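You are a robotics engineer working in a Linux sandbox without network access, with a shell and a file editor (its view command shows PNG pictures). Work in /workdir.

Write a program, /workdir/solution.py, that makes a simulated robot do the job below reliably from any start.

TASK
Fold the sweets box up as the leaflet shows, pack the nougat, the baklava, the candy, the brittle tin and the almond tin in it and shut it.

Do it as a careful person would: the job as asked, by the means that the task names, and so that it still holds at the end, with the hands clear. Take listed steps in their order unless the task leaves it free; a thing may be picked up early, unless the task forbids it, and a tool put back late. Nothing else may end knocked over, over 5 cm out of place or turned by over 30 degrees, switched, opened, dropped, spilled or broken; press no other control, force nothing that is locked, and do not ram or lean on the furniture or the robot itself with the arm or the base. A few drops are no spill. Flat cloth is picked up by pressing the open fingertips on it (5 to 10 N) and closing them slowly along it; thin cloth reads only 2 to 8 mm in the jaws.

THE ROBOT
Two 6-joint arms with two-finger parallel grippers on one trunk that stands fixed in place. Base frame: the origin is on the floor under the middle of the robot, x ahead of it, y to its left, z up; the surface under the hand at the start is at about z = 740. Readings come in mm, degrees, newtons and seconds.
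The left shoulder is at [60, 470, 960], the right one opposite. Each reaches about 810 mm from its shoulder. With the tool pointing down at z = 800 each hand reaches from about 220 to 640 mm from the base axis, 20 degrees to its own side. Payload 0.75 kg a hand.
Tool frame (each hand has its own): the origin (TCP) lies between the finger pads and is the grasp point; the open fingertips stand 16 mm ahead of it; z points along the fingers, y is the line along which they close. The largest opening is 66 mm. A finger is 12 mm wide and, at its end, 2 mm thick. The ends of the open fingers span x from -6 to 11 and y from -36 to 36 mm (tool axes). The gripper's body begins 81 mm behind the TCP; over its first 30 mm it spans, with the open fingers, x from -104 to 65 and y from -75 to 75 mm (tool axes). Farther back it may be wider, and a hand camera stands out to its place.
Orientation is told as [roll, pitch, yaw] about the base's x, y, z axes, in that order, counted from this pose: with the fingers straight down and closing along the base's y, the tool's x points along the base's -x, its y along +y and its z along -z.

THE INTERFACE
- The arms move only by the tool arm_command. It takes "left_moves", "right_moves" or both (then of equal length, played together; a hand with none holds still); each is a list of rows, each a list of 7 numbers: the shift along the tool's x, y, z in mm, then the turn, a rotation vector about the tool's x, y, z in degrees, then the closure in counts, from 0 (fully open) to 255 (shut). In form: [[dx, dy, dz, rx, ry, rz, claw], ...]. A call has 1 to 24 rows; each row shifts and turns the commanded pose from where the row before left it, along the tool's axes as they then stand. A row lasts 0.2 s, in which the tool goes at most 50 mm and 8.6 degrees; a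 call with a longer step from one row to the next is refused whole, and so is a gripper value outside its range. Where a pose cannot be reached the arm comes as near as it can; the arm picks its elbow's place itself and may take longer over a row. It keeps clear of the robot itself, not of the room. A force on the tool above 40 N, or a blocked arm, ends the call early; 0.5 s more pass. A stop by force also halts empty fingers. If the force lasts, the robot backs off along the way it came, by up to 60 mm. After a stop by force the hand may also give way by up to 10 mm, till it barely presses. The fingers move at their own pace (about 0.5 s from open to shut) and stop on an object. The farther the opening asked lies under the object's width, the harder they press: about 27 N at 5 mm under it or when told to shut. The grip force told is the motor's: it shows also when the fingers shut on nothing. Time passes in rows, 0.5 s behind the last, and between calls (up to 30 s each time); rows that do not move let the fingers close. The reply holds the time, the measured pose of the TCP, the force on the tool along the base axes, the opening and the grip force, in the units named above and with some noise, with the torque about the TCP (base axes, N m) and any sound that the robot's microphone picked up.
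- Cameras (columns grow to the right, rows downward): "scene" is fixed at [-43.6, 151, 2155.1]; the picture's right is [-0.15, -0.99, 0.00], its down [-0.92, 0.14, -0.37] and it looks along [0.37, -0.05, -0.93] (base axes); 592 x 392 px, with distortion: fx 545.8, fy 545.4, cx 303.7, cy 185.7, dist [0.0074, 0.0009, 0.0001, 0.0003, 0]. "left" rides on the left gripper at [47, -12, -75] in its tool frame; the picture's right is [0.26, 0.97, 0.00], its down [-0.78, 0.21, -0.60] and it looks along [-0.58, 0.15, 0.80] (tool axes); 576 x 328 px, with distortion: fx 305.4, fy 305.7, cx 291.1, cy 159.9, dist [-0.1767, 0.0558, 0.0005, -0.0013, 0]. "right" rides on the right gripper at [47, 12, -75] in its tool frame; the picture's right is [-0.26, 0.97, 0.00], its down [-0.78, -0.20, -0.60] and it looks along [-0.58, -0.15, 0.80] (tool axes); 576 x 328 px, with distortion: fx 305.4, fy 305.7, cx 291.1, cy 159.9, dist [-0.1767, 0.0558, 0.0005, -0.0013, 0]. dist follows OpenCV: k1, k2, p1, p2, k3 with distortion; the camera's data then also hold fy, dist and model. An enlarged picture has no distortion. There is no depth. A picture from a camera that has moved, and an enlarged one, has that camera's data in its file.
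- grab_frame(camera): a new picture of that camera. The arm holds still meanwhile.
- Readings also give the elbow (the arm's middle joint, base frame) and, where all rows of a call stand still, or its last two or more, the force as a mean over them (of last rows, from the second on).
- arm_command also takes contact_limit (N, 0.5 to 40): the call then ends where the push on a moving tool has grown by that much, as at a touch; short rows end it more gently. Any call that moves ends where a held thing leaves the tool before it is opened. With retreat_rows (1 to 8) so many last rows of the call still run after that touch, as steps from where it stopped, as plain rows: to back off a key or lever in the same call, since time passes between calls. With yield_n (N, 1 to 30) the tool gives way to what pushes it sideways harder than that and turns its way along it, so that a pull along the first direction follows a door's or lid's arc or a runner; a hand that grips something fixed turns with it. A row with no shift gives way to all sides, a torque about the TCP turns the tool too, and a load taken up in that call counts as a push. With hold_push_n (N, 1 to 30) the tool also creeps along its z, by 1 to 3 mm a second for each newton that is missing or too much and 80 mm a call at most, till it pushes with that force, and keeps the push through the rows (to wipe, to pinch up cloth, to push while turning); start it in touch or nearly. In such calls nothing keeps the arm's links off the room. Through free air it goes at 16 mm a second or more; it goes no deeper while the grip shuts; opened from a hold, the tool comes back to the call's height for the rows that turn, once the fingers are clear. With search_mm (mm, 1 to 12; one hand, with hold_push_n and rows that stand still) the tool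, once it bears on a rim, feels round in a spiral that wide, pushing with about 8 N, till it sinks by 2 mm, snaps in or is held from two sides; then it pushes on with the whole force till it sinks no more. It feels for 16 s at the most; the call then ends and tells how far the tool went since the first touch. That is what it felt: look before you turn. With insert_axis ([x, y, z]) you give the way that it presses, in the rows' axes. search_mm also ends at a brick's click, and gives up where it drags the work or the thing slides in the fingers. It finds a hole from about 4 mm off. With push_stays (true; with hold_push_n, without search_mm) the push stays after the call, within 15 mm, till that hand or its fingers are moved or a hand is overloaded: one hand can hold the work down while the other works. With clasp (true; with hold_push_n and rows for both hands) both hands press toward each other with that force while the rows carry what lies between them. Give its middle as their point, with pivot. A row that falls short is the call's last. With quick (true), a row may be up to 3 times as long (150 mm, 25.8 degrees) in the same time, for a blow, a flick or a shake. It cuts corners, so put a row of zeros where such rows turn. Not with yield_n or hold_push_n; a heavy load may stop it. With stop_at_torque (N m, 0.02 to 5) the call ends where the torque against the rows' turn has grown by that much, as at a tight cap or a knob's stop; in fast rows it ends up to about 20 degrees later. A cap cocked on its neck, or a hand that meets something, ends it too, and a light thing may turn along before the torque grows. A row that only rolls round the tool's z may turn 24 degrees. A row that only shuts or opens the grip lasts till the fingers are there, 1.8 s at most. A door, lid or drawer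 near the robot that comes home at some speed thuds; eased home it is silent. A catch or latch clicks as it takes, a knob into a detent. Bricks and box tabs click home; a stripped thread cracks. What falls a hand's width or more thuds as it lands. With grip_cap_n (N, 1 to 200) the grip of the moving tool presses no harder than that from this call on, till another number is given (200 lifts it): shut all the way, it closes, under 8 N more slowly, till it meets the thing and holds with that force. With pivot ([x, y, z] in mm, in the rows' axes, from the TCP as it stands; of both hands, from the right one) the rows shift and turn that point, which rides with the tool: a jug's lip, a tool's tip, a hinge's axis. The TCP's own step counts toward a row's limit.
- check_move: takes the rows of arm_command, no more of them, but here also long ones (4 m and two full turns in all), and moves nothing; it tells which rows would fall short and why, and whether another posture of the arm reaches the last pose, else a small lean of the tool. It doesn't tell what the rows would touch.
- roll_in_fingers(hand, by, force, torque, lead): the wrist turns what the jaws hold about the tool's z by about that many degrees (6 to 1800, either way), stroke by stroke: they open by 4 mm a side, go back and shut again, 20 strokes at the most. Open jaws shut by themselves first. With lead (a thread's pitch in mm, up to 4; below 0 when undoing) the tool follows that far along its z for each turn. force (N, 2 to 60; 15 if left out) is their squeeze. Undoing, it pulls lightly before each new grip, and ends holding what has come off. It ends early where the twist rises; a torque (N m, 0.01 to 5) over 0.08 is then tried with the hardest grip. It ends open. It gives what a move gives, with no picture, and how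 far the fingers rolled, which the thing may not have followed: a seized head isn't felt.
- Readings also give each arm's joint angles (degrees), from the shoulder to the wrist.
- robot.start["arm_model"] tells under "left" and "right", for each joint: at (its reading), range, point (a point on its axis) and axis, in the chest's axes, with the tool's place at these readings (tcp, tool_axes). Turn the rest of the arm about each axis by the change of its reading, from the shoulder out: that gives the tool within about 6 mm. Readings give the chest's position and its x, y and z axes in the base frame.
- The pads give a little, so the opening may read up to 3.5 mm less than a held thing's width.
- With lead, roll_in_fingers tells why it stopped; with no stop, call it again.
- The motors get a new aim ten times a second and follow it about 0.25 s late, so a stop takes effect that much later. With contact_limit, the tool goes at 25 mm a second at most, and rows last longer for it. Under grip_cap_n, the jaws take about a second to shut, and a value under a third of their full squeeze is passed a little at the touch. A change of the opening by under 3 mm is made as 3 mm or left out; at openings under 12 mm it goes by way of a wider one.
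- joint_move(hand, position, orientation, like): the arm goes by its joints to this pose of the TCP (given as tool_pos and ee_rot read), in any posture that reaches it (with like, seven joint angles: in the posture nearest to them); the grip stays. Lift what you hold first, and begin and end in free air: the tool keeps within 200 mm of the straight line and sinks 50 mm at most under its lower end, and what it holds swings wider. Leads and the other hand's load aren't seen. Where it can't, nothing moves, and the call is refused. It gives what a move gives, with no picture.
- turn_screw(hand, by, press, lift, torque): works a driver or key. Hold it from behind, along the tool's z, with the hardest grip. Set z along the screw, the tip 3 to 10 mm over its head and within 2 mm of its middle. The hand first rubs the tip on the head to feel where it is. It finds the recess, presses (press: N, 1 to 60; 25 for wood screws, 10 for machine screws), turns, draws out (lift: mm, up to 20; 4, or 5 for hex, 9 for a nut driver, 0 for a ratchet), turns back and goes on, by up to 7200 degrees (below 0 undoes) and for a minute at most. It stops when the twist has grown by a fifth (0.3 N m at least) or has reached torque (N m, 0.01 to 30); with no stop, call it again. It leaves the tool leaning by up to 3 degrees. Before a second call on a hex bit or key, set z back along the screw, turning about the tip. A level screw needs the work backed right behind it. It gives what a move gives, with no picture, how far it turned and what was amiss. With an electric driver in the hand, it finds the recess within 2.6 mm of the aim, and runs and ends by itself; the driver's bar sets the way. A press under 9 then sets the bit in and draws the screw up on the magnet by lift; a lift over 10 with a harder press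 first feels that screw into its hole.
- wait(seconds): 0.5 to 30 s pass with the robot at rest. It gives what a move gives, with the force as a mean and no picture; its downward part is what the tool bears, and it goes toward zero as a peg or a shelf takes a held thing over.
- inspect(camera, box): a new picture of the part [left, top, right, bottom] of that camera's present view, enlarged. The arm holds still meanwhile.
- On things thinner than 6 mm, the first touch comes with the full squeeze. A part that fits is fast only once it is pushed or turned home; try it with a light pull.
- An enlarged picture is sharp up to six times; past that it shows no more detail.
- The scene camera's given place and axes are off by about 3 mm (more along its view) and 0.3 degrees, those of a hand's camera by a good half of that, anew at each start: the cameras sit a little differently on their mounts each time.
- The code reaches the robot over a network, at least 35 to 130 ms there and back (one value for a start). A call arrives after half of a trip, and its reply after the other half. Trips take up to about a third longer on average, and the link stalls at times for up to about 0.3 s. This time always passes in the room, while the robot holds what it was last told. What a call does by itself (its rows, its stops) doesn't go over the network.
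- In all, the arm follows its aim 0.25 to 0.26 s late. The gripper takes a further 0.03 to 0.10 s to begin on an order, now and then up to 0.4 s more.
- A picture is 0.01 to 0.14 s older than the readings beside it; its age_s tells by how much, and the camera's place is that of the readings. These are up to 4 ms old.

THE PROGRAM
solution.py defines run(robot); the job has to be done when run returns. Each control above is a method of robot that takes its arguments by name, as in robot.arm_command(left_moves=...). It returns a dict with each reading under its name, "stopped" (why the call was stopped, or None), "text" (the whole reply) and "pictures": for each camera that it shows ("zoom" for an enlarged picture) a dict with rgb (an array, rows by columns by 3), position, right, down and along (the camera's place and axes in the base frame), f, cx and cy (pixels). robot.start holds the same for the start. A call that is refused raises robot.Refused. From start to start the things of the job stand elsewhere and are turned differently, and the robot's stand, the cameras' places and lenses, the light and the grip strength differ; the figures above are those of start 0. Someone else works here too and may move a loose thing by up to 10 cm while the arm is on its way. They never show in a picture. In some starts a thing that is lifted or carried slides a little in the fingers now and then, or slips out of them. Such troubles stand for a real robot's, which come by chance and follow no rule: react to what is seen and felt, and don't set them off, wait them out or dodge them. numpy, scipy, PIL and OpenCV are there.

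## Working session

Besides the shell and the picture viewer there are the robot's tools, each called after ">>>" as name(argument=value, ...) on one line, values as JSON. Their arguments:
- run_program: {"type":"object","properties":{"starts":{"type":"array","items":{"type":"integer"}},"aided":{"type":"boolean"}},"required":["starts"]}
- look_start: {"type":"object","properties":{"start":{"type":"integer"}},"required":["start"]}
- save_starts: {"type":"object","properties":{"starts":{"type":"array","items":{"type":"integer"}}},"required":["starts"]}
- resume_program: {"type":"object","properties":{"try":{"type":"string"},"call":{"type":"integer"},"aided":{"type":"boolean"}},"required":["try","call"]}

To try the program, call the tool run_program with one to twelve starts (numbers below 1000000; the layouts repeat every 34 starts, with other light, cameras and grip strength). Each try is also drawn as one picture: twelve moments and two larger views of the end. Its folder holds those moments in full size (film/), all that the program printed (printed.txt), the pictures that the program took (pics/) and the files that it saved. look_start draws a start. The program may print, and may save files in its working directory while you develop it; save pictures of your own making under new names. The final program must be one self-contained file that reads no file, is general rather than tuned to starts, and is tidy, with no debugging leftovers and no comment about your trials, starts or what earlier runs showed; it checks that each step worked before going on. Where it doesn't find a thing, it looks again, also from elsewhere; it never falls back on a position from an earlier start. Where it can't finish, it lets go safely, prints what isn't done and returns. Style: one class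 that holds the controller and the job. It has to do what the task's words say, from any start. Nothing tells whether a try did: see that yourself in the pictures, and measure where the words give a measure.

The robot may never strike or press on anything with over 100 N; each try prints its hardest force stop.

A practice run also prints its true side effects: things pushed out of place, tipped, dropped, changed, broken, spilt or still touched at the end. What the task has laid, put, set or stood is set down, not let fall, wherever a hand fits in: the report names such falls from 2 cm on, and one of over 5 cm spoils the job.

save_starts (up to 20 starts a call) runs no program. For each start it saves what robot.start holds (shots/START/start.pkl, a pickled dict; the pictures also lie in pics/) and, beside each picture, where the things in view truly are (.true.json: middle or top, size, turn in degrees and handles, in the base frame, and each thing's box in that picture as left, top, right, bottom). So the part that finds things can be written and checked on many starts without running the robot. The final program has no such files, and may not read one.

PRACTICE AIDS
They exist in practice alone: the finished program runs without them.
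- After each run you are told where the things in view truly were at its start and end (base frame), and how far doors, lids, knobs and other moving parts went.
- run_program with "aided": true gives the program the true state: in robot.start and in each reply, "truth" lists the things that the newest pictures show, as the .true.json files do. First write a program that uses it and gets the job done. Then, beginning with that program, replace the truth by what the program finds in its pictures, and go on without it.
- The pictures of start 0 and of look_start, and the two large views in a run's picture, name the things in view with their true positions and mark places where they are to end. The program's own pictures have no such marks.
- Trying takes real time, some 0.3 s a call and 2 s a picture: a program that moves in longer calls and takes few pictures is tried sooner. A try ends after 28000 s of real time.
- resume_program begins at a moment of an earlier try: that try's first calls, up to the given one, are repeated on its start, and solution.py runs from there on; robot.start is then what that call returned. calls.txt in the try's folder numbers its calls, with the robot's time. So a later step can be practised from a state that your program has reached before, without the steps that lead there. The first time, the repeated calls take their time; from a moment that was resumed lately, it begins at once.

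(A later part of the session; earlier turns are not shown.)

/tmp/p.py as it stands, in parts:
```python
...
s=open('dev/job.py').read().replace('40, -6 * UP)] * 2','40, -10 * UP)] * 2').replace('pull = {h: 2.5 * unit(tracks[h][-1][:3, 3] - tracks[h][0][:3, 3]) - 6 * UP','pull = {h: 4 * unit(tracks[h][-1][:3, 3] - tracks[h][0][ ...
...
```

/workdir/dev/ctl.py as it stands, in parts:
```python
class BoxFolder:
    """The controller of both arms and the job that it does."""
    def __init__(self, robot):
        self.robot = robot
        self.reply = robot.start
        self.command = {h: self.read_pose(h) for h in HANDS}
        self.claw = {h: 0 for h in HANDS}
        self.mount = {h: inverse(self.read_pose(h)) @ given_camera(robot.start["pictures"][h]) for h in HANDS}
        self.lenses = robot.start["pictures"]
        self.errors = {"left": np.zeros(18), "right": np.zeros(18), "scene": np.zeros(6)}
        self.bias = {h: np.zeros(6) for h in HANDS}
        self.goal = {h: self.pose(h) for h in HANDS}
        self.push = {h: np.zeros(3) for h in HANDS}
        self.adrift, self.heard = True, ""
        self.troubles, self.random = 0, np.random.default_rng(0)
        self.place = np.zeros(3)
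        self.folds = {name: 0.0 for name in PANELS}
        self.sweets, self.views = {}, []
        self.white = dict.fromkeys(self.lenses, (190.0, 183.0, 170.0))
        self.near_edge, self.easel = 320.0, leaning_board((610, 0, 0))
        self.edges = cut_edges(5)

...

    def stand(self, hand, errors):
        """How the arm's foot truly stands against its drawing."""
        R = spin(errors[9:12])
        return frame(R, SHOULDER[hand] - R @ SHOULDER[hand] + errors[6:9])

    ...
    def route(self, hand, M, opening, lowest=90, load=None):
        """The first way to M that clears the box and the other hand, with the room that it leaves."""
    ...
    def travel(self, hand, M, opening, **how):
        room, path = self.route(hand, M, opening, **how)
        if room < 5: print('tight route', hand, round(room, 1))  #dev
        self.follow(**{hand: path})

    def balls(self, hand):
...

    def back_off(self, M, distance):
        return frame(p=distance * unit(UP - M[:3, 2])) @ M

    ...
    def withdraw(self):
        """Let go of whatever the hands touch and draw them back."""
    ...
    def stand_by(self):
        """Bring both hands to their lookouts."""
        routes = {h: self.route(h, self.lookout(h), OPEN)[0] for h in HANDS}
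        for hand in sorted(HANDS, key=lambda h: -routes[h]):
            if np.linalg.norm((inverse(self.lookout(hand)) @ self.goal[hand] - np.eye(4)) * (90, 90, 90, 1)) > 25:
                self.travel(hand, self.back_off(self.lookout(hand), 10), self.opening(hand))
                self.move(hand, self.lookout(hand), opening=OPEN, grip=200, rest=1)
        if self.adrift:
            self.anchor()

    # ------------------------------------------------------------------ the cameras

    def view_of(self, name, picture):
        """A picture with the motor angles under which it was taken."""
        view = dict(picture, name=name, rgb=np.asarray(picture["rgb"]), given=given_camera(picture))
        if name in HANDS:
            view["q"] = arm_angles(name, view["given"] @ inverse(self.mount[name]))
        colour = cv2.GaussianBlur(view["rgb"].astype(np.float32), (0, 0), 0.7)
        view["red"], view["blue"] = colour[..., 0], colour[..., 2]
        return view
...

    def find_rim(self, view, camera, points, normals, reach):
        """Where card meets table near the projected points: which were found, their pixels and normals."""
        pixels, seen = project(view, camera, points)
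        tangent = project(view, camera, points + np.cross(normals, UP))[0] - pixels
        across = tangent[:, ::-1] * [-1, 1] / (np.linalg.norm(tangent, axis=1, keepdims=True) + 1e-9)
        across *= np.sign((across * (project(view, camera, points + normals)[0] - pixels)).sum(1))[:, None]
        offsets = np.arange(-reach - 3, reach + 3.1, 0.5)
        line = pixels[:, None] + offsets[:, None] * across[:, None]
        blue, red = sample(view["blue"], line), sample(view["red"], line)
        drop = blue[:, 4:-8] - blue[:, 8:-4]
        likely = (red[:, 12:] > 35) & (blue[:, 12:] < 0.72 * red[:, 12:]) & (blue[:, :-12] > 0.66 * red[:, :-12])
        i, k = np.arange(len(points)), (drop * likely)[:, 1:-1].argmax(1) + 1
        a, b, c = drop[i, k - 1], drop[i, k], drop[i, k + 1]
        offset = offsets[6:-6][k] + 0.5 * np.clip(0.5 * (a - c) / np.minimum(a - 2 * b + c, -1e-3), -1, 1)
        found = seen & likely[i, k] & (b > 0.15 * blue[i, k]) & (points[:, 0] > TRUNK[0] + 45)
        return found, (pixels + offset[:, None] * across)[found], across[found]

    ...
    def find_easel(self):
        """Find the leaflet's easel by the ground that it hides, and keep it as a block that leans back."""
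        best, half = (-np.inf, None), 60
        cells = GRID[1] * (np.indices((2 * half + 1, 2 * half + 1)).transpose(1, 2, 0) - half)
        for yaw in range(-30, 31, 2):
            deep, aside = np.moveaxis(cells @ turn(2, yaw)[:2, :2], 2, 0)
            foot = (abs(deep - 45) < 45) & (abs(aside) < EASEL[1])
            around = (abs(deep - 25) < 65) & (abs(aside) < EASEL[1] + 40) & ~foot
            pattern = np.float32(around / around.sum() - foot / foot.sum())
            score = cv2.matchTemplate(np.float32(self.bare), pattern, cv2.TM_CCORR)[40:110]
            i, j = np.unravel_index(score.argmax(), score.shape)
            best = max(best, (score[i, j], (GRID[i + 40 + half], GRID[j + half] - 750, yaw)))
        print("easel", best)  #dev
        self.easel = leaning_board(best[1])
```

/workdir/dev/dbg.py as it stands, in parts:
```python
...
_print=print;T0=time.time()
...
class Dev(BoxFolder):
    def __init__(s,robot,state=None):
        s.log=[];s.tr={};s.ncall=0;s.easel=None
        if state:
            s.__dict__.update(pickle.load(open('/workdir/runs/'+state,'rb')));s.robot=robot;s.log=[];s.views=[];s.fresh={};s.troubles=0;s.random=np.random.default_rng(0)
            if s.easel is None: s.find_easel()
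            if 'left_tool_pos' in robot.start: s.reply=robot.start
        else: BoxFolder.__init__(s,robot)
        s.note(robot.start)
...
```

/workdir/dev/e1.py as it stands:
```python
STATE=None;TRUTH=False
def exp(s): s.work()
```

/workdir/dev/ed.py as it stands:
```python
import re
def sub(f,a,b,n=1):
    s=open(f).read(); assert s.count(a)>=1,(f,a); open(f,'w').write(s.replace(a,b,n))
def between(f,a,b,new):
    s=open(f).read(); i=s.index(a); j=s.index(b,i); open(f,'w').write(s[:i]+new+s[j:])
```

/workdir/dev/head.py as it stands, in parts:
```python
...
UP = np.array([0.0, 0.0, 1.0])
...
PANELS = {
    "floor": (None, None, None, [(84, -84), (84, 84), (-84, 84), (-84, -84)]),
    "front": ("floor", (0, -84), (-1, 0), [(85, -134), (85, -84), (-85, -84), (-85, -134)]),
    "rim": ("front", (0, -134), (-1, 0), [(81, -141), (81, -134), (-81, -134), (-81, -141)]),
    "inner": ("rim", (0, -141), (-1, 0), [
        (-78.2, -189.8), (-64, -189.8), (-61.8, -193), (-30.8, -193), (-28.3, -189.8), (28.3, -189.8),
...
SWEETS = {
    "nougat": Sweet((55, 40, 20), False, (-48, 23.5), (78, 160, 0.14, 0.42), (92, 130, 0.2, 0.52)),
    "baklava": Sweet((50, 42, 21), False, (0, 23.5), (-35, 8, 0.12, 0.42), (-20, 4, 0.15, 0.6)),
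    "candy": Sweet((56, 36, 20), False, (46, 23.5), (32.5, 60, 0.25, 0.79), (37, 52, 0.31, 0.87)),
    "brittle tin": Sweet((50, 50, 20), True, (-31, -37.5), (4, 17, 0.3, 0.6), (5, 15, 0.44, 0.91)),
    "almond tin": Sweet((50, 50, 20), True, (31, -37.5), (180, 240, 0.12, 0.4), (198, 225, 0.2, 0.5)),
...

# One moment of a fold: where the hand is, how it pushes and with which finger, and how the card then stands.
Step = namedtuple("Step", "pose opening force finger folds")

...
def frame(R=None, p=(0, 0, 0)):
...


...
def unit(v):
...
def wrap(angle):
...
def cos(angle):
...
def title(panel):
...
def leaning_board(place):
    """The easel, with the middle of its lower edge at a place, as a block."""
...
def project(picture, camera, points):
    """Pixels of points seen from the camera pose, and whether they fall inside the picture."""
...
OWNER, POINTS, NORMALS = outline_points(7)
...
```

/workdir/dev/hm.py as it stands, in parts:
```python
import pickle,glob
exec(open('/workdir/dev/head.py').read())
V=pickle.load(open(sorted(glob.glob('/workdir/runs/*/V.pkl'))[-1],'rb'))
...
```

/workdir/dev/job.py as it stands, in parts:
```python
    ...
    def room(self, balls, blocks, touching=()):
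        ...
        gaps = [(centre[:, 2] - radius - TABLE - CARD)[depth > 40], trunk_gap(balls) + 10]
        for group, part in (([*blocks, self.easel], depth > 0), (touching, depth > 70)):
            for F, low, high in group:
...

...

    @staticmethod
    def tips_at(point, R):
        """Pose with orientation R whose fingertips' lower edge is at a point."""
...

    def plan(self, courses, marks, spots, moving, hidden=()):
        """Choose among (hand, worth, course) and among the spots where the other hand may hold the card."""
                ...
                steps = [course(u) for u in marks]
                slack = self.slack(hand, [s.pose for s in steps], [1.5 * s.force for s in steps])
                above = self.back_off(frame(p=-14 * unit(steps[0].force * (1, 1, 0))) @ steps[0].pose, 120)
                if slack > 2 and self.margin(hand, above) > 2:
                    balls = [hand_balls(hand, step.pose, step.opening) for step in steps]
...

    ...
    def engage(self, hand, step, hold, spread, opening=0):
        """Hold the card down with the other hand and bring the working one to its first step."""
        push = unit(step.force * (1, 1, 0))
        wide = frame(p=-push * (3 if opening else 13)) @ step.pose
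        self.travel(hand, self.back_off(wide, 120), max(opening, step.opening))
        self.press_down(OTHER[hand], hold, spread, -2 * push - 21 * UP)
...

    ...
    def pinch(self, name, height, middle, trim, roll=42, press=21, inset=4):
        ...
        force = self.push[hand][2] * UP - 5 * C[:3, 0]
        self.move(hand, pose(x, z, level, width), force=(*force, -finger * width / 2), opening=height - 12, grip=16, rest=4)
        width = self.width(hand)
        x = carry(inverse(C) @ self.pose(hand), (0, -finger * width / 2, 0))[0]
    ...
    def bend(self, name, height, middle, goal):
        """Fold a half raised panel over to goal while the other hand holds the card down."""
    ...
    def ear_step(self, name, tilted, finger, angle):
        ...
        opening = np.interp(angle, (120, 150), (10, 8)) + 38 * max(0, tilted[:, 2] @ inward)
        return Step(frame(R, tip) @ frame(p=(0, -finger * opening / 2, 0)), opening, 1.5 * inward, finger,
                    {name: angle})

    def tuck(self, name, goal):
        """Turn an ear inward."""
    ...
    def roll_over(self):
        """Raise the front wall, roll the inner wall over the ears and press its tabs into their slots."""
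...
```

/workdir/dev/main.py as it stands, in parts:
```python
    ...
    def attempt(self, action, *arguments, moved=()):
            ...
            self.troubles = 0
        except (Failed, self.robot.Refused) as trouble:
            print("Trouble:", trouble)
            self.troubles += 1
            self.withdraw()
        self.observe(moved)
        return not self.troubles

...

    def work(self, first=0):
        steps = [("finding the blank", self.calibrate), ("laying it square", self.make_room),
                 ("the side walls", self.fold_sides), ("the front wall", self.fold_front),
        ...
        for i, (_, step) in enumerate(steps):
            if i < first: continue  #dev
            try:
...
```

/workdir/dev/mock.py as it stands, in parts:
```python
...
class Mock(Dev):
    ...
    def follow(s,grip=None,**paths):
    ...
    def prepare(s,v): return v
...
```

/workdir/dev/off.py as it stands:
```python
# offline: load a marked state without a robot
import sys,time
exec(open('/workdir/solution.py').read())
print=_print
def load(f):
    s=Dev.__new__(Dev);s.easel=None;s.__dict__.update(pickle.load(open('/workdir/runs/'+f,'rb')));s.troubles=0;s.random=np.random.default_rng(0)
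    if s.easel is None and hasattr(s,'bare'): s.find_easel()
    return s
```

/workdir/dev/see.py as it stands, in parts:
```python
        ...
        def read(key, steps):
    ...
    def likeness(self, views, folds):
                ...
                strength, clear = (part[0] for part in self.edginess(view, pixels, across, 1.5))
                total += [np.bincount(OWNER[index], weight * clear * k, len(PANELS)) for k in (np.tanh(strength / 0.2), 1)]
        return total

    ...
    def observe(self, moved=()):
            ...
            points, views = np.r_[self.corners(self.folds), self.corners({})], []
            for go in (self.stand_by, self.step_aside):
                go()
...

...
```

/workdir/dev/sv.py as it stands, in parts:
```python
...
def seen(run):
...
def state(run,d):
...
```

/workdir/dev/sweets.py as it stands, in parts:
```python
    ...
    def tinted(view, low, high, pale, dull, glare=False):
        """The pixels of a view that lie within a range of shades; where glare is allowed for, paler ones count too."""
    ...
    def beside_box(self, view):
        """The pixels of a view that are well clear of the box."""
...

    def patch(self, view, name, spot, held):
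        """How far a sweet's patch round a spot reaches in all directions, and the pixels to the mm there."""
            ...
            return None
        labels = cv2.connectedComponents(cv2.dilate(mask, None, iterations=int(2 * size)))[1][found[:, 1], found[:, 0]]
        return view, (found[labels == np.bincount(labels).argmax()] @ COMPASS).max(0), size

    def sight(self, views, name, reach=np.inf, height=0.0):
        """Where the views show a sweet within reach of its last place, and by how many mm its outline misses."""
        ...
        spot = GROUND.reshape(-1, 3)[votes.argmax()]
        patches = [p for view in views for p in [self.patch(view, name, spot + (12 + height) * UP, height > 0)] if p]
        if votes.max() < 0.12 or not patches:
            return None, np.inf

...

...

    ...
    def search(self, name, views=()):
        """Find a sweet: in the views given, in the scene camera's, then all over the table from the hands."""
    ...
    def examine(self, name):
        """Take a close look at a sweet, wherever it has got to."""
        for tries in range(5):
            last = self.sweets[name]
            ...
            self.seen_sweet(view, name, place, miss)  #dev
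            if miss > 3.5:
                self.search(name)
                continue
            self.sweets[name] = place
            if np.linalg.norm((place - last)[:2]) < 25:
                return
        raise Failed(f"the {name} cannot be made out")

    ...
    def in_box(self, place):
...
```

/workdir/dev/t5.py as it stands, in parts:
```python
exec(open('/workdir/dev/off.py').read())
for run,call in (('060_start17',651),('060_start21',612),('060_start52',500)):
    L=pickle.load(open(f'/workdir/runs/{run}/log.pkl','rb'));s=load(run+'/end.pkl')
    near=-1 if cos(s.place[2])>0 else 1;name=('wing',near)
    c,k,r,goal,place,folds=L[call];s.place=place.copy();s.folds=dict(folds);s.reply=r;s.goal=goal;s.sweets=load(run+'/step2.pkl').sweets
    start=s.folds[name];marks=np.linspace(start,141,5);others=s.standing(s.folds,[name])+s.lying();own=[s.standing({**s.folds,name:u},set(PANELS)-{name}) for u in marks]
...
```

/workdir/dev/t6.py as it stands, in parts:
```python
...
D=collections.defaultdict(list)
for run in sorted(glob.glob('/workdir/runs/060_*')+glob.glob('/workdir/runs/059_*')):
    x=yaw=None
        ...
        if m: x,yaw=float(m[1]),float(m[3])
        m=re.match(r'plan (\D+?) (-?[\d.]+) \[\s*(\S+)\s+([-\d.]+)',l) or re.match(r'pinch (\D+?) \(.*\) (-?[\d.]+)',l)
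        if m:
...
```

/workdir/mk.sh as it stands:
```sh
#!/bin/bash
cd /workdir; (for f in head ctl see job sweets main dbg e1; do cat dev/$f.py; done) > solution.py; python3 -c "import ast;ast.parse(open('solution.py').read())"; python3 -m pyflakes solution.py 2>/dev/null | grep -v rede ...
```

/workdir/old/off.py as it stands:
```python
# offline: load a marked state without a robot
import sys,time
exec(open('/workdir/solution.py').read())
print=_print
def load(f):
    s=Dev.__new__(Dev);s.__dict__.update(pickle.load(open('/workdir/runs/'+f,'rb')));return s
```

```bash
cd /workdir; cat > dev/e.py <<'E'
exec(open('/workdir/dev/ed.py').read())
J='/workdir/dev/job.py'
sub(J,'''                slack = self.slack(hand, [s.pose for s in steps], [1.5 * s.force for s in steps])
                above = self.back_off(frame(p=-14 * unit(steps[0].force * (1, 1, 0))) @ steps[0].pose, 120)
''','''                wide, slack = self.approach(hand, steps[0])
                slack = min(slack, self.slack(hand, [s.pose for s in steps], [1.5 * s.force for s in steps]))
                above = self.back_off(wide, 120)
''')
sub(J,'''    def plan(self, courses''','''    def approach(self, hand, step):
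        """Where a hand comes down for a step, clear of the panel as far as the trunk allows, and its slack there."""
        for clear in np.linspace(step.clear, min(step.clear, 7), 3):
            wide = frame(p=-clear * unit(step.force * (1, 1, 0))) @ step.pose
            slack = self.slack(hand, [wide, self.back_off(wide, 25)])
            if slack > 5.5:
                break
        return wide, slack

    def plan(self, courses''')
sub(J,'''        push = unit(step.force * (1, 1, 0))
        wide = frame(p=-push * (3 if opening else 13)) @ step.pose
''','''        push, wide = unit(step.force * (1, 1, 0)), self.approach(hand, step)[0]
''')
sub(J,'''opening, 1.5 * inward, finger,
                    {name: angle})''','''opening, 1.5 * inward, finger,
                    {name: angle}, 3)''')
H='/workdir/dev/head.py'
sub(H,'''# One moment of a fold: where the hand is, how it pushes and with which finger, and how the card then stands.
Step = namedtuple("Step", "pose opening force finger folds")''','''# One moment of a fold: where the hand is, how it pushes and with which finger, how the card then stands, and from how
# far off the hand comes in.
Step = namedtuple("Step", "pose opening force finger folds clear", defaults=[13])''')
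E
python3 dev/e.py; ./mk.sh
cat > dev/t4.py <<'E'
exec(open('/workdir/dev/off.py').read())
import glob
class Stop(Exception): pass
NM={title(n):n for n in PANELS}
for run in sorted(glob.glob('/workdir/runs/060_*'))[::int(sys.argv[2])]:
    run=run[14:];L=pickle.load(open(f'/workdir/runs/{run}/log.pkl','rb'));s=load(run+'/end.pkl')
    lines=open(f'/workdir/runs/{run}/o.txt').read().split('\n');done=set()
    near=-1 if cos(s.place[2])>0 else 1
    for j,l in enumerate(lines):
        m=re.match(r'plan (\D+?) (-?[\d.]+) \[',l)
        if m and m[1] not in done and re.search(sys.argv[1].replace('near','left' if near<0 else 'right').replace('far','left' if near>0 else 'right'),m[1]):
            name=NM[m[1]];done.add(m[1])
            call=int([x for x in lines[:j] if ' SEE ' in x][-1].split()[0]);c,k,r,goal,place,folds=L[call];s.place=place.copy();s.folds=dict(folds);s.reply=r;s.goal=goal
            s.sweets=load(run+'/step2.pkl').sweets;P=[]
            def print(*a): P.append(a)
            def eng(hand,step,*a,**k):
                wide,sl=s.approach(hand,step)
                _print(run,re.sub(' +',' ',l)[5:62],'->',*P[-1][2:6],'clear %.0f gap %.1f'%(np.linalg.norm((wide-step.pose)[:3,3]),2*sl));raise Stop
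            s.engage=eng
            try:
                if 'ear' in name[0]: s.tuck(name,138)
                elif name=='front': s.roll_over()
                elif name=='flap': s.bend(name,42,0,128)
                elif name[0]=='wing': s.bend(name,42,228,141)
                elif name[0]=='side': s.bend(name,50,0,140)
            except Stop: pass
            except Failed as e: _print(run,name,e)
E
python3 dev/t4.py 'near wing' 1 | sed -E 's/ +/ /g' | cut -c1-160;python3 dev/t4.py 'ear|side|flap|front|far wing' 5 | sed -E 's/ +/ /g' | cut -c1-160
```

```text
060_start16 left wing 10.6 [10.6 2. ] right [ 0.3 0.5 -0.8] [13.5 -5. -> 10.8 [10.8 0. ] right [ 0.2 0.5 -0.8] clear 10 gap 12.7
060_start17 left wing 6.4 [6.4 4. ] right [ 0.4 0.5 -0.8] [13.5 -5.5] -> 7.3 [7.3 0. ] right [ 0.2 0.5 -0.8] clear 7 gap 12.5
060_start20 left wing 8.5 [8.5 2. ] right [ 0.3 0.5 -0.8] [13.2 -5.5] -> 10.3 [10.3 0. ] right [ 0.2 0.5 -0.8] clear 7 gap 11.4
060_start21 left wing 8.0 [8. 4.] right [ 0.4 0.5 -0.8] [13. -5.5] [ -> 8.0 [8. 2.] right [ 0.3 0.5 -0.8] clear 7 gap 12.9
060_start22 left wing 8.8 [8.8 4. ] right [ 0.4 0.5 -0.8] [13.1 -5.5] -> 8.8 [8.8 4. ] right [ 0.4 0.5 -0.8] clear 7 gap 11.5
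060_start45 left wing 10.8 [10.8 2. ] right [ 0.3 0.5 -0.8] [13.3 -5. -> 12.5 [12.5 0. ] right [ 0.2 0.5 -0.8] clear 13 gap 12.7
060_start48 right wing 5.0 [5. 2.] left [ 0.3 -0.5 -0.8] [10.3 -4.5] -> 9.2 [ 9.2 -2.8] left [ 0.1 -0.6 -0.8] clear 7 gap 9.3
060_start49 right wing 9.1 [ 9.1 -2.8] left [ 0.1 -0.6 -0.8] [15. -4. -> 9.1 [ 9.1 -2.8] left [ 0.1 -0.6 -0.8] clear 7 gap 9.1
060_start52 right wing 9.8 [9.8 4. ] left [ 0.4 -0.5 -0.8] [16.7 -5. -> 9.8 [9.8 2. ] left [ 0.3 -0.5 -0.8] clear 7 gap 11.3
060_start53 right wing 6.6 [6.6 4. ] left [ 0.4 -0.5 -0.8] [14.6 -5. -> 6.6 [6.6 4. ] left [ 0.4 -0.5 -0.8] clear 7 gap 7.6
060_start16 right side 17.7 [17.8 0. ] right [-0.2 0.5 -0.8] [17.7 -5 -> 17.7 [18. -1.8] right [-0.1 0.5 -0.9] clear 13 gap 21.3
060_start16 left side 18 [18. -0.2] left [ 0.1 -0.3 -1. ] [18. -7.9] -> 12.2 [12.2 1.2] right [ 0.1 0. -1. ] clear 10 gap 12.2
060_start16 right front ear 14.1 [14.1 0. ] right [ 0. 0. -1.] [17.5 -> 12.7 [12.7 0. ] right [ 0. 0. -1.] clear 3 gap 39.0
060_start16 left front ear 6.3 [6.3 0. ] right [ 0. 0. -1.] [18. -0.4 -> 4.8 [4.8 0. ] right [ 0. 0. -1.] clear 3 gap 23.6
060_start16 front 18 [18. 11.2] right [-0. 0.5 -0.8] [18. -1.3] [-0. -> 18 [18. 11.2] right [-0. 0.5 -0.8] clear 13 gap 24.1
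060_start16 right back ear 14.7 [ 14.7 -14.4] left [ 0.2 -0.4 -0.9] [ -> 16.2 [ 16.2 -14.4] left [ 0.2 -0.4 -0.9] clear 3 gap 21.5
060_start16 left back ear 7.5 [7.5 0. ] left [ 0. 0. -1.] [ 8.2 -1.7] -> 8.9 [8.9 0. ] left [ 0. 0. -1.] clear 3 gap 28.8
060_start16 right wing 11.1 [17.1 4. ] left [-0.4 -0.5 -0.8] [11.1 -6 -> 11.1 [11.3 4. ] left [-0.4 -0.5 -0.8] clear 13 gap 11.3
060_start16 flap 4.2 [18. 7.] left [ 0. -0.5 -0.9] [ 4.2 -7.1] [ 3.3 -> 4.2 [18. 7.] left [ 0. -0.5 -0.9] clear 13 gap 19.8
060_start45 right side 18 [18. 0.] right [-0.2 0.5 -0.8] [18. -5.] [ -> 17.5 [17.5 0. ] right [-0.2 0.5 -0.8] clear 13 gap 17.5
060_start45 left side 18 [18. -0.2] left [ 0.1 -0.3 -1. ] [18. -7.9] -> 13.9 [13.9 -0.2] left [ 0.1 -0.3 -1. ] clear 10 gap 13.9
060_start45 right front ear 14.5 [14.5 0. ] right [ 0. 0. -1.] [17.1 -> 13.1 [13.1 0. ] right [ 0. 0. -1.] clear 3 gap 36.7
060_start45 left front ear 6.9 [6.9 0. ] right [ 0. 0. -1.] [18. -0.4 -> 5.4 [5.4 0. ] right [ 0. 0. -1.] clear 3 gap 22.2
060_start45 front 18 [18. 11.5] right [ 0. 0.5 -0.8] [18. -1.3] [ 0. -> 18 [18. 11.5] right [ 0. 0.5 -0.8] clear 13 gap 22.5
060_start45 right back ear 15.5 [ 15.5 -14.4] left [ 0.2 -0.4 -0.9] [ -> 17.2 [ 17.2 -14.4] left [ 0.2 -0.4 -0.9] clear 3 gap 20.5
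060_start45 left back ear 7.1 [7.1 0. ] left [ 0. 0. -1.] [18. 0.] [ -> 8.5 [8.5 0. ] left [ 0. 0. -1.] clear 3 gap 36.0
060_start45 right wing 13.3 [13.3 4. ] left [-0.4 -0.5 -0.8] [13.6 -6 -> 12.2 [12.2 3.5] left [-0.3 -0.3 -0.9] clear 10 gap 12.2
060_start45 flap 5.5 [18. 7.] left [ 0. -0.5 -0.9] [ 5.5 -7.1] [ 3.2 -> 5.5 [18. 7.] left [ 0. -0.5 -0.9] clear 13 gap 19.0
```

```bash
cd /workdir; cat > dev/e.py <<'E'
exec(open('/workdir/dev/ed.py').read())
J='/workdir/dev/job.py'
between(J,'    def approach(self','    def plan(self','''    def approach(self, hand, step):
        """Where a hand comes down for a step, as far off the panel as the trunk allows, and what slack it lacks."""
        for clear in np.linspace(step.clear, min(step.clear, 7), 3):
            wide = frame(p=-clear * unit(step.force * (1, 1, 0))) @ step.pose
            lack = max(0, 5 - self.slack(hand, [wide, self.back_off(wide, 25)]))
            if not lack:
                break
        return wide, lack

''')
sub(J,'''                wide, slack = self.approach(hand, steps[0])
                slack = min(slack, self.slack(hand, [s.pose for s in steps], [1.5 * s.force for s in steps]))
                above = self.back_off(wide, 120)
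''','''                slack = self.slack(hand, [s.pose for s in steps], [1.5 * s.force for s in steps])
                wide, lack = self.approach(hand, steps[0])
                worth, above = worth - 2 * lack, self.back_off(wide, 120)
''')
E
python3 dev/e.py; ./mk.sh; sed -i "s/'clear %.0f gap %.1f'/'clear %.0f lack %.1f'/" dev/t4.py
python3 dev/t4.py 'near wing' 1 | sed -E 's/ +/ /g' | cut -c1-160;python3 dev/t4.py 'ear|side|flap|front|far wing' 7 | sed -E 's/ +/ /g' | cut -c1-160
cat > dev/t7.py <<'E'
import glob,re,collections,numpy as np
D=collections.defaultdict(list)
for run in sorted(glob.glob('/workdir/runs/060_*')+glob.glob('/workdir/runs/059_*')+glob.glob('/workdir/runs/056_*')):
    lines=open(run+'/o.txt').read().split('\n');a={}
    for j,l in enumerate(lines):
        if ' SEE ' in l:
            for k,v in re.findall(r'(\w+[+-]?)=(-?\d+)',l): a[k]=int(v)
        m=re.match(r'plan (left|right)? ?(wing|side|flap) (-?[\d.]+) \[.*?\] \w+ \[(.*?)\]',l)
        if m:
            k=m[2]+{'left':'-','right':'+',None:''}[m[1]];z=np.array(m[4].split(),float)
            nxt=[x for x in lines[j+1:j+12] if ' SEE ' in x or 'Trouble' in x]
            if not nxt or 'Trouble' in nxt[0]: continue
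            r=re.search(re.escape(k)+r'=(-?\d+)',nxt[0])
            if a.get(k,0)<45: D[m[2],abs(z[0 if m[2]!='flap' else 1])].append((a.get(k),r and int(r[1])))
for k,v in sorted(D.items()): print(k[0],k[1],' '.join(f'{a}>{b}' for a,b in v))
E
python3 dev/t7.py
```

```text
060_start16 left wing 10.6 [10.6 2. ] right [ 0.3 0.5 -0.8] [13.5 -5. -> 10.8 [10.8 0. ] right [ 0.2 0.5 -0.8] clear 10 lack 0.0
060_start17 left wing 6.4 [6.4 4. ] right [ 0.4 0.5 -0.8] [13.5 -5.5] -> 7.3 [7.3 0. ] right [ 0.2 0.5 -0.8] clear 7 lack 0.0
060_start20 left wing 8.5 [8.5 2. ] right [ 0.3 0.5 -0.8] [13.2 -5.5] -> 10.3 [10.3 0. ] right [ 0.2 0.5 -0.8] clear 7 lack 0.0
060_start21 left wing 8.0 [8. 4.] right [ 0.4 0.5 -0.8] [13. -5.5] [ -> 8.0 [8. 2.] right [ 0.3 0.5 -0.8] clear 7 lack 0.0
060_start22 left wing 8.8 [8.8 4. ] right [ 0.4 0.5 -0.8] [13.1 -5.5] -> 8.8 [8.8 4. ] right [ 0.4 0.5 -0.8] clear 7 lack 0.0
060_start45 left wing 10.8 [10.8 2. ] right [ 0.3 0.5 -0.8] [13.3 -5. -> 12.5 [12.5 0. ] right [ 0.2 0.5 -0.8] clear 13 lack 0.0
060_start48 right wing 5.0 [5. 2.] left [ 0.3 -0.5 -0.8] [10.3 -4.5] -> 9.2 [ 9.2 -3.5] left [ 0.1 -0.6 -0.8] clear 7 lack 0.7
060_start49 right wing 9.1 [ 9.1 -2.8] left [ 0.1 -0.6 -0.8] [15. -4. -> 9.1 [ 9.1 -3.7] left [ 0.1 -0.6 -0.8] clear 7 lack 0.9
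060_start52 right wing 9.8 [9.8 4. ] left [ 0.4 -0.5 -0.8] [16.7 -5. -> 9.8 [9.8 2. ] left [ 0.3 -0.5 -0.8] clear 7 lack 0.0
060_start53 right wing 6.6 [6.6 4. ] left [ 0.4 -0.5 -0.8] [14.6 -5. -> 6.6 [6.6 2. ] left [ 0.3 -0.5 -0.8] clear 13 lack 0.0
060_start16 right side 17.7 [17.8 0. ] right [-0.2 0.5 -0.8] [17.7 -5 -> 17.7 [17.8 0. ] right [-0.2 0.5 -0.8] clear 13 lack 0.0
060_start16 left side 18 [18. -0.2] left [ 0.1 -0.3 -1. ] [18. -7.9] -> 18 [18. -0.2] left [ 0.1 -0.3 -1. ] clear 13 lack 0.0
060_start16 right front ear 14.1 [14.1 0. ] right [ 0. 0. -1.] [17.5 -> 12.7 [12.7 0. ] right [ 0. 0. -1.] clear 3 lack 0.0
060_start16 left front ear 6.3 [6.3 0. ] right [ 0. 0. -1.] [18. -0.4 -> 4.8 [4.8 0. ] right [ 0. 0. -1.] clear 3 lack 0.0
060_start16 front 18 [18. 11.2] right [-0. 0.5 -0.8] [18. -1.3] [-0. -> 18 [18. 11.2] right [-0. 0.5 -0.8] clear 13 lack 0.0
060_start16 right back ear 14.7 [ 14.7 -14.4] left [ 0.2 -0.4 -0.9] [ -> 16.2 [ 16.2 -14.4] left [ 0.2 -0.4 -0.9] clear 3 lack 0.0
060_start16 left back ear 7.5 [7.5 0. ] left [ 0. 0. -1.] [ 8.2 -1.7] -> 8.9 [8.9 0. ] left [ 0. 0. -1.] clear 3 lack 0.0
060_start16 right wing 11.1 [17.1 4. ] left [-0.4 -0.5 -0.8] [11.1 -6 -> 11.1 [17.1 4. ] left [-0.4 -0.5 -0.8] clear 13 lack 0.0
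060_start16 flap 4.2 [18. 7.] left [ 0. -0.5 -0.9] [ 4.2 -7.1] [ 3.3 -> 4.2 [18. 7.] left [ 0. -0.5 -0.9] clear 13 lack 0.0
060_start49 right side 18 [18. -0.2] right [ 0.1 0.3 -1. ] [18. -8.6] -> 18 [18. -0.2] right [ 0.1 0.3 -1. ] clear 7 lack 0.0
060_start49 left side 16.3 [18. 0.] left [-0.2 -0.5 -0.8] [16.3 -5.5] -> 16.3 [18. 0.] left [-0.2 -0.5 -0.8] clear 13 lack 0.0
060_start49 right front ear 12.9 [12.9 0. ] left [ 0. 0. -1.] [18. -0 -> 11.4 [11.4 0. ] left [ 0. 0. -1.] clear 3 lack 0.0
060_start49 left front ear 13.0 [13. 0.] left [ 0. 0. -1.] [16.5 -1.1 -> 11.6 [11.6 0. ] left [ 0. 0. -1.] clear 3 lack 0.0
060_start49 front 18 [18. 11.9] left [ 0. -0.5 -0.8] [18. -1.3] [-0.1 -> 18 [18. 11.9] left [ 0. -0.5 -0.8] clear 13 lack 0.0
060_start49 right back ear 5.7 [5.7 0. ] right [ 0. 0. -1.] [18. 0.] -> 7.0 [7. 0.] right [ 0. 0. -1.] clear 3 lack 0.0
060_start49 left back ear 10.9 [10.9 -9.9] right [ 0.1 0.2 -1. ] [18. -> 17.1 [ 17.1 -14.8] right [ 0.2 0.4 -0.9] clear 3 lack 0.0
060_start49 left wing 6.9 [12. 4.] right [-0.4 0.5 -0.8] [ 6.9 -8.6] -> 6.9 [16.5 3.5] right [-0.3 0.2 -0.9] clear 10 lack 0.0
060_start49 flap 2.8 [18. 7.] right [-0. 0.5 -0.9] [ 3. -7.8] [ 0.1 1 -> 2.8 [18. 7.] right [-0. 0.5 -0.9] clear 13 lack 0.0
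flap 0.3 21>81
flap 0.4 23>10 10>9 9>81 22>83 22>79 22>81 22>83 23>78 22>83 22>83 23>80 22>82 22>82 23>82 22>83
flap 0.5 23>80 21>80 24>77 21>80 21>15 15>8 8>8 8>8 21>76 22>78 22>78 22>79 22>82 22>79 22>77 22>79
side 0.1 25>84 16>85 29>82 19>83 20>85 17>84 28>81 19>84 28>81 27>85 16>83 20>85 20>85 30>84 18>85 20>83 18>85 21>83 18>83 17>85 17>82 28>84 19>81 17>81
side 0.2 19>83 27>85 23>84 21>85 27>85 22>83 17>83 16>82 24>84 22>84 25>84 18>84 16>84 29>84 30>84 27>84 27>83 16>84 24>82 24>83 27>84 22>83 16>82 24>83 22>82 18>83 24>82 25>83 27>82 21>84 17>84 20>83 20>84
wing 0.0 26>93
wing 0.1 17>90 21>92 19>87 22>89 23>99 21>90
wing 0.2 20>87 18>23
wing 0.3 16>87 23>87 22>89 22>96 25>88 18>86 21>90 22>93 17>87 18>90 22>89 19>87 20>88
wing 0.4 20>89 22>88 23>90 17>91 25>91 20>86 21>94 25>91 23>95 20>84 25>86 27>94 28>93 25>88 16>89 17>94 23>91 19>10 10>8 8>91 30>89 22>92 19>91 21>94 22>90 25>87 25>89 25>90 21>92 17>89 23>90 20>88 26>90 19>87 25>87
```

```bash
cd /workdir; cat > dev/e.py <<'E'
exec(open('/workdir/dev/ed.py').read())
J='/workdir/dev/sweets.py'
between(J,'    def patch(self','        labels = ','''    def patch(self, view, name, spot, shadow):
        """How far a sweet's patch round a spot reaches in all directions, and the pixels to the mm there.

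        What has less than a share (shadow) of the patch's brightness is only lit by the sweet, and is left out."""
        size = view["f"] / ((spot - view["camera"][:3, 3]) @ view["camera"][:3, 2])
        mask, light = self.tinted(view, *SWEETS[name].shades, self.beside_box(view)), view["hsv"][..., 2]
        if mask.any():
            mask &= light > shadow * np.percentile(light[mask > 0], 60)
        found = np.argwhere(mask)[:, ::-1]
        found = found[np.linalg.norm(found - project(view, view["camera"], spot)[0], axis=1) < 58 * size]
        if size < 0 or len(found) < 400 * size ** 2:
            return None
''')
sub(J,'''        patches = [p for view in views for p in [self.patch(view, name, spot + (12 + height) * UP, height > 0)] if p]
''','''        shadow = 0.55 if height else SHADOW * self.in_box(spot)
        patches = [p for view in views for p in [self.patch(view, name, spot + (12 + height) * UP, shadow)] if p]
''')
E
python3 dev/e.py; ./mk.sh; cat > dev/t8.py <<'E'
exec(open('/workdir/dev/sv.py').read())
import collections
R=collections.defaultdict(list)
for run in sorted(glob.glob('/workdir/runs/060_*')+glob.glob('/workdir/runs/059_*')):
    run=run[14:];S=seen(run);off=np.median([d['mine'][0]-d['place'] for d in S if d['kind']=='box'],axis=0)[:2]
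    for d in S:
        if d['kind']=='sweet' and not d['height'] and d['name'] in d['true']:
            s=state(run,d);n=d['name'];t=d['true'][n]
            if not s.in_box(t['centre']): continue
            v=s.prepare(d['views'][0])
            for SHADOW in (0,0.25,0.35,0.45):
                p,m=s.sight([v],n,150)
                e=np.linalg.norm(p[:2]-off-t['centre'][:2]) if p is not None else 99
                R[n,SHADOW].append((min(m,99),e,0 if SWEETS[n].round or p is None else abs(wrap(2*(p[2]-t['yaw'])))/2))
for k,v in sorted(R.items()):
    v=np.array(v);print(k,len(v),'miss',np.percentile(v[:,0],(50,90,100)),'err',np.percentile(v[:,1],(50,90,100)),'yaw',np.percentile(v[:,2],(50,90,100)))
E
time python3 dev/t8.py
```

```text
('almond tin', 0) 38 miss [0.6 0.6 0.7] err [1.5 2.2 3. ] yaw [0. 0. 0.]
('almond tin', 0.25) 38 miss [0.6 0.6 0.7] err [1.5 2.2 3. ] yaw [0. 0. 0.]
('almond tin', 0.35) 38 miss [0.6 0.6 0.7] err [1.5 2.2 3. ] yaw [0. 0. 0.]
('almond tin', 0.45) 38 miss [0.6 0.6 0.7] err [1.5 2.2 3. ] yaw [0. 0. 0.]
('baklava', 0) 38 miss [0.8 0.9 0.9] err [0.9 1.3 1.6] yaw [0.3 0.8 1.6]
('baklava', 0.25) 38 miss [0.8 0.9 0.9] err [0.8 1.3 1.6] yaw [0.2 0.7 1.1]
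('baklava', 0.35) 38 miss [0.8 0.9 1. ] err [0.9 1.3 1.8] yaw [0.2 0.6 1.1]
('baklava', 0.45) 38 miss [0.9 1.  1.1] err [1.  1.5 2. ] yaw [0.3 0.7 1.1]
('brittle tin', 0) 40 miss [ 0.5  0.6 10. ] err [ 1.5  2.5 13.2] yaw [0. 0. 0.]
('brittle tin', 0.25) 40 miss [ 0.5  0.5 10. ] err [ 1.5  2.5 13.2] yaw [0. 0. 0.]
('brittle tin', 0.35) 40 miss [0.5 0.5 9.9] err [ 1.5  2.5 13.4] yaw [0. 0. 0.]
('brittle tin', 0.45) 40 miss [0.5 0.5 9.7] err [ 1.5  2.5 13.6] yaw [0. 0. 0.]
('candy', 0) 51 miss [0.6 5.9 8.3] err [ 1.  10.8 13.8] yaw [ 0.7  6.7 88.7]
('candy', 0.25) 51 miss [0.5 0.9 1.4] err [0.9 1.7 2.3] yaw [0.6 1.1 2.1]
('candy', 0.35) 51 miss [0.5 1.  1.5] err [0.9 2.1 4.1] yaw [0.4 1.2 4. ]
('candy', 0.45) 51 miss [0.6 1.1 1.5] err [0.8 2.3 5.5] yaw [0.4 1.2 3.6]
('nougat', 0) 38 miss [1.  1.1 1.1] err [1.1 2.4 3.1] yaw [0.3 0.8 1.5]
('nougat', 0.25) 38 miss [1.  1.1 1.2] err [1.2 2.4 3.1] yaw [0.3 0.7 1.2]
('nougat', 0.35) 38 miss [1.1 1.2 1.3] err [1.5 2.7 3.6] yaw [0.9 1.4 1.9]
('nougat', 0.45) 38 miss [1.2 1.4 1.4] err [1.9 3.8 4.8] yaw [1.2 2.1 3. ]
real	0m57.093s
user	0m56.274s
sys	0m1.229s
```

```bash
cd /workdir; cat > dev/e.py <<'E'
exec(open('/workdir/dev/ed.py').read())
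J='/workdir/dev/sweets.py'
sub(J,'SHADOW * self','0.27 * self')
sub(J,'''            if miss > 3.5:
                self.search(name)
                continue
            self.sweets[name] = place
            if np.linalg.norm((place - last)[:2]) < 25:
                return
''','''            if miss < 3.5:
                self.sweets[name] = place
                if np.linalg.norm((place - last)[:2]) < 25:
                    return
            elif place is None or tries:
                self.search(name)
''')
sub(J,'for tries in range(5):','for tries in range(6):')
C='/workdir/dev/ctl.py'
sub(C,'self.sweets, self.views = {}, []\n','self.sweets = {}\n        self.views = []  #dev\n')
M='/workdir/dev/main.py'
sub(M,'''    def work(self, first=0):
''','''    def work(self):
        """Do the steps in their order; where one cannot be done, let go and tell what is left."""
''')
sub(M,'if i < first: continue','if i < FIRST: continue')
E
python3 dev/e.py; printf 'STATE=None;FIRST=0\ndef exp(s): s.work()\n' > dev/e1.py; ./mk.sh
cat > dev/fin.py <<'E'
# builds the final file
import re,ast,sys,builtins
src=''.join(open(f'/workdir/dev/{f}.py').read() for f in 'head ctl see job sweets main'.split())
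lines=[l for l in src.split('\n') if not re.search(r'self\.(rep|say|mark)\(|#dev',l)]
out='\n'.join(lines).rstrip()+'\n\n\ndef run(robot):\n    BoxFolder(robot).work()\n'
open('/workdir/dev/final.py','w').write(out);tree=ast.parse(out)
for i,l in enumerate(out.split('\n'),1):
    if len(l)>120 or l!=l.rstrip(): print('long',i,len(l),l[:80])
loads={n.id for n in ast.walk(tree) if isinstance(n,ast.Name) and isinstance(n.ctx,ast.Load)};attrs={n.attr for n in ast.walk(tree) if isinstance(n,ast.Attribute) and isinstance(n.ctx,ast.Load)}
for n in ast.walk(tree):
    if isinstance(n,ast.FunctionDef):
        if n.name not in loads|attrs|{'run','__init__'}: print('unused def',n.name)
        st={m.id for m in ast.walk(n) if isinstance(m,ast.Name) and isinstance(m.ctx,ast.Store)}|{a.arg for a in n.args.args};ld={m.id for m in ast.walk(n) if isinstance(m,ast.Name) and isinstance(m.ctx,ast.Load)}
        if st-ld-{'_'}: print('unused in',n.name,st-ld-{'_'})
    if isinstance(n,ast.Attribute) and isinstance(n.ctx,ast.Store) and n.attr not in attrs: print('unused attr',n.attr)
for n in tree.body:
    for m in ast.walk(n) if isinstance(n,(ast.Assign,ast.Import,ast.ImportFrom)) else ():
        name=m.id if isinstance(m,ast.Name) and isinstance(m.ctx,ast.Store) else (m.asname or m.name) if isinstance(m,ast.alias) else None
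        if name and name not in loads: print('unused global',name)
cls=[n for n in tree.body if isinstance(n,ast.ClassDef)][-1];have={n.name for n in cls.body if isinstance(n,ast.FunctionDef)}|{n.attr for n in ast.walk(cls) if isinstance(n,ast.Attribute) and isinstance(n.ctx,ast.Store)}
print('missing',{n.attr for n in ast.walk(cls) if isinstance(n,ast.Attribute) and isinstance(n.value,ast.Name) and n.value.id=='self'}-have,len(out.split('\n')),'lines');print([l.strip() for l in out.split('\n') if 'print(' in l])
E
python3 dev/fin.py
```

```text
long 921 123                 total += [np.bincount(OWNER[index], weight * clear * k, len(PANE
long 1301 124         self.move(hand, pose(x, z, level, width), force=(*force, -finger * width
unused in stand {'self'}
unused in travel {'room'}
unused in back_off {'self'}
unused in find_rim {'self'}
unused in search_blank {'total'}
missing set() 1993 lines
['print("Trouble:", trouble)', 'print("Trouble:", trouble)', 'print(f"Stopped, because {trouble}. Not done: {\', \'.join(what for what, _ in steps[i:])}.")', 'print("The box is folded, packed and shut.")']
```

```bash
cd /workdir; cat > dev/e.py <<'E'
exec(open('/workdir/dev/ed.py').read())
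C,S,J,M='/workdir/dev/ctl.py','/workdir/dev/see.py','/workdir/dev/job.py','/workdir/dev/main.py'
sub(S,'''                total += [np.bincount(OWNER[index], weight * clear * k, len(PANELS)) for k in (np.tanh(strength / 0.2), 1)]
''','''                shares = np.tanh(strength / 0.2), 1
                total += [np.bincount(OWNER[index], weight * clear * share, len(PANELS)) for share in shares]
''')
sub(J,'''force=(*force, -finger * width / 2), opening=height - 12, grip=16, rest=4)''','''force=(*force, -finger * width / 2), opening=height - 12, grip=16,
                  rest=4)''')
sub(C,'''    def stand(self, hand, errors):''','''    @staticmethod
    def stand(hand, errors):''')
sub(C,'''    def back_off(self, M, distance):''','''    @staticmethod
    def back_off(M, distance):''')
sub(C,'''    def find_rim(self, view,''','''    @staticmethod
    def find_rim(view,''')
sub(C,'''        room, path = self.route(hand, M, opening, **how)
        if room < 5: print('tight route', hand, round(room, 1))  #dev
        self.follow(**{hand: path})
''','''        if self.route(hand, M, opening, **how)[0] < 5: print('tight route', hand)  #dev
        self.follow(**{hand: self.route(hand, M, opening, **how)[1]})
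''')
sub(C,'''        self.near_edge, self.easel = 320.0, leaning_board((610, 0, 0))
''','''        self.bare, self.near_edge, self.fixtures = None, None, []
''')
sub(C,'self.easel = leaning_board(best[1])','self.fixtures.append(leaning_board(best[1]))')
sub(J,'[*blocks, self.easel]','[*blocks, *self.fixtures]')
sub(C,'''    # ------------------------------------------------------------------ the cameras
''','''    def come_clear(self):
        """Stand by; hands that are stopped on their way there are drawn back and set out anew."""
        for _ in range(2):
            with suppress(Failed, self.robot.Refused):
                return self.stand_by()
            self.withdraw()
        return self.stand_by()

    # ------------------------------------------------------------------ the cameras
''')
sub(S,'for go in (self.stand_by, self.step_aside)','for go in (self.come_clear, self.step_aside)')
sub(M,'''            except (Failed, self.robot.Refused) as trouble:
                print(f"Stopped''','''            except Exception as trouble:
                import traceback; print(traceback.format_exc()[-900:])  #dev
                print(f"Stopped''')
sub(M,'''                    self.withdraw()
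                    self.stand_by()
''','''                    self.withdraw()
                    self.come_clear()
''')
D='/workdir/dev/dbg.py'
sub(D,';s.easel=None','')
sub(D,"            if s.easel is None: s.find_easel()\n","            if not hasattr(s,'fixtures'): s.fixtures=[];s.find_easel()\n")
O='/workdir/dev/off.py'
sub(O,'s.easel=None;','')
sub(O,"if s.easel is None and hasattr(s,'bare'): s.find_easel()","if not hasattr(s,'fixtures'): s.fixtures=[s.easel]")
E
python3 dev/e.py; sed -i "/if self.route(hand, M, opening, \*\*how)\[0\] < 5/d" dev/ctl.py; ./mk.sh; python3 dev/fin.py; cat dev/mock.py | head -45
```

```text
unused in search_blank {'total'}
missing set() 2005 lines
['print("Trouble:", trouble)', 'print("Trouble:", trouble)', 'print(f"Stopped, because {trouble}. Not done: {\', \'.join(what for what, _ in steps[i:])}.")', 'print("The box is folded, packed and shut.")']
exec(open('/workdir/dev/off.py').read())
import json
class R:
    class Refused(Exception): pass
class Mock(Dev):
    def call(s,control,**k): s.ncall+=1;s.heard='click, click';return s.reply
    def rep(s,*a): pass
    say=rep
    def mark(s,n): pass
    def put(s,h,M,w):
        X=arm_chain(h,s.solve(h,M))[0];s.reply[h+'_tool_pos']=X[:3,3];s.reply[h+'_ee_rot']=Rotation.from_matrix(X[:3,:3]@DOWN).as_euler('xyz',degrees=True)
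        s.reply[h+'_gripper_width']=w;s.reply[h+'_contact_force']=[0,0,21]
    def follow(s,grip=None,**paths):
        for h,p in paths.items():
            rows=s.rows_along(h,p);s.claw[h]=rows[-1][6];s.rows+=len(rows)
            for M,o,f in p:
                r=room_between(hand_balls(h,M,o),s.balls(OTHER[h]))
                if r<6 and len(paths)==1: print('  hands close',round(r,1),sys._getframe(1).f_code.co_name,sys._getframe(2).f_code.co_name);break
            s.goal[h],s.push[h]=p[-1][0],np.array(p[-1][2],float);s.command[h]=s.aim_for(h,s.solve(h,s.goal[h]),0,(0,0,0))
            if grip: s.cap=grip
            s.put(h,s.goal[h],(p[-1][1]+15*(s.cap==16 and p[-1][1]<45)) or {13:54,6:50,5:9,12:9,3:9}.get(s.cap,0))
    def lies_flat(s,h): return True
    def observe(s,moved=()): s.stand_by();s.step_aside()
    def look(s,*a): return None
    def prepare(s,v): return v
    def sight(s,v,n,*a): return s.sweets[n],0
    def seen_sweet(s,*a): pass
    def anchor(s): s.adrift=False
    def calibrate(s): pass
def make(k,near=None):
    r=R();r.start=pickle.load(open(f'/workdir/shots/{k}/start.pkl','rb'));s=Mock(r);s.reply=dict(s.reply);s.rows=0;s.cap=200
    T={}
    for c in ('scene','left','right'):
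        T.update({t['name']:t for t in json.load(open(f'/workdir/shots/{k}/pics/000_{c}.true.json'))['things']})
    b=T['sweets box'];s.place=np.r_[b['centre'][:2],b['yaw']]
    s.sweets={n:np.r_[T[n]['centre'][:2],T[n]['yaw']] if n in T else np.array([450,np.sign(SWEETS[n].slot[1])*(560-20*i),0.]) for i,n in enumerate(SWEETS)}
    s.near_edge=near or min(300,s.place[0]-135);s.easel=leaning_board((max(625,s.near_edge+365),0,0));s.bare=np.zeros((300,300),np.uint8);s.bare[int(s.near_edge/5):170,25:275]=1
    return s
if __name__=='__main__':
  for a in sys.argv[1:]:
    k,*n=map(int,a.split(','));s=make(k,*n);t=time.time();print('==',k,s.place,s.near_edge);s.work();print('rows',s.rows,'cpu',round(time.time()-t))
```

```bash
cd /workdir; sed -i 's/s.easel=leaning_board((max(625,s.near_edge+365),0,0))/s.fixtures=[leaning_board((max(625,s.near_edge+365),0,0))]/' dev/mock.py; timeout 300 python3 dev/mock.py 0 2>&1 | tail -8 | cut -c1-160; rm -f o.txt v.txt
```

```text
transfer nougat 16.2 [ 0.  0. -1.] [ 0.  0. -1.]
transfer baklava 17.4 [ 0.  0. -1.] [ 0.  0. -1.]
transfer candy 15.3 [ 0.1 -0.1 -1. ] [ 0.1 -0.  -1. ]
transfer brittle tin 16.7 [ 0.  0. -1.] [ 0.  0. -1.]
transfer almond tin 14.4 [ 0.  0. -1.] [ 0.  0. -1.]
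plan back 12.9 [18.  0.] left [ 0.  -0.7 -0.7] [12.9 -3. ] [  0.  -76.8  56.7] [ 0.   0.7 -0.7] 0
The box is folded, packed and shut.
rows 4038 cpu 32
```

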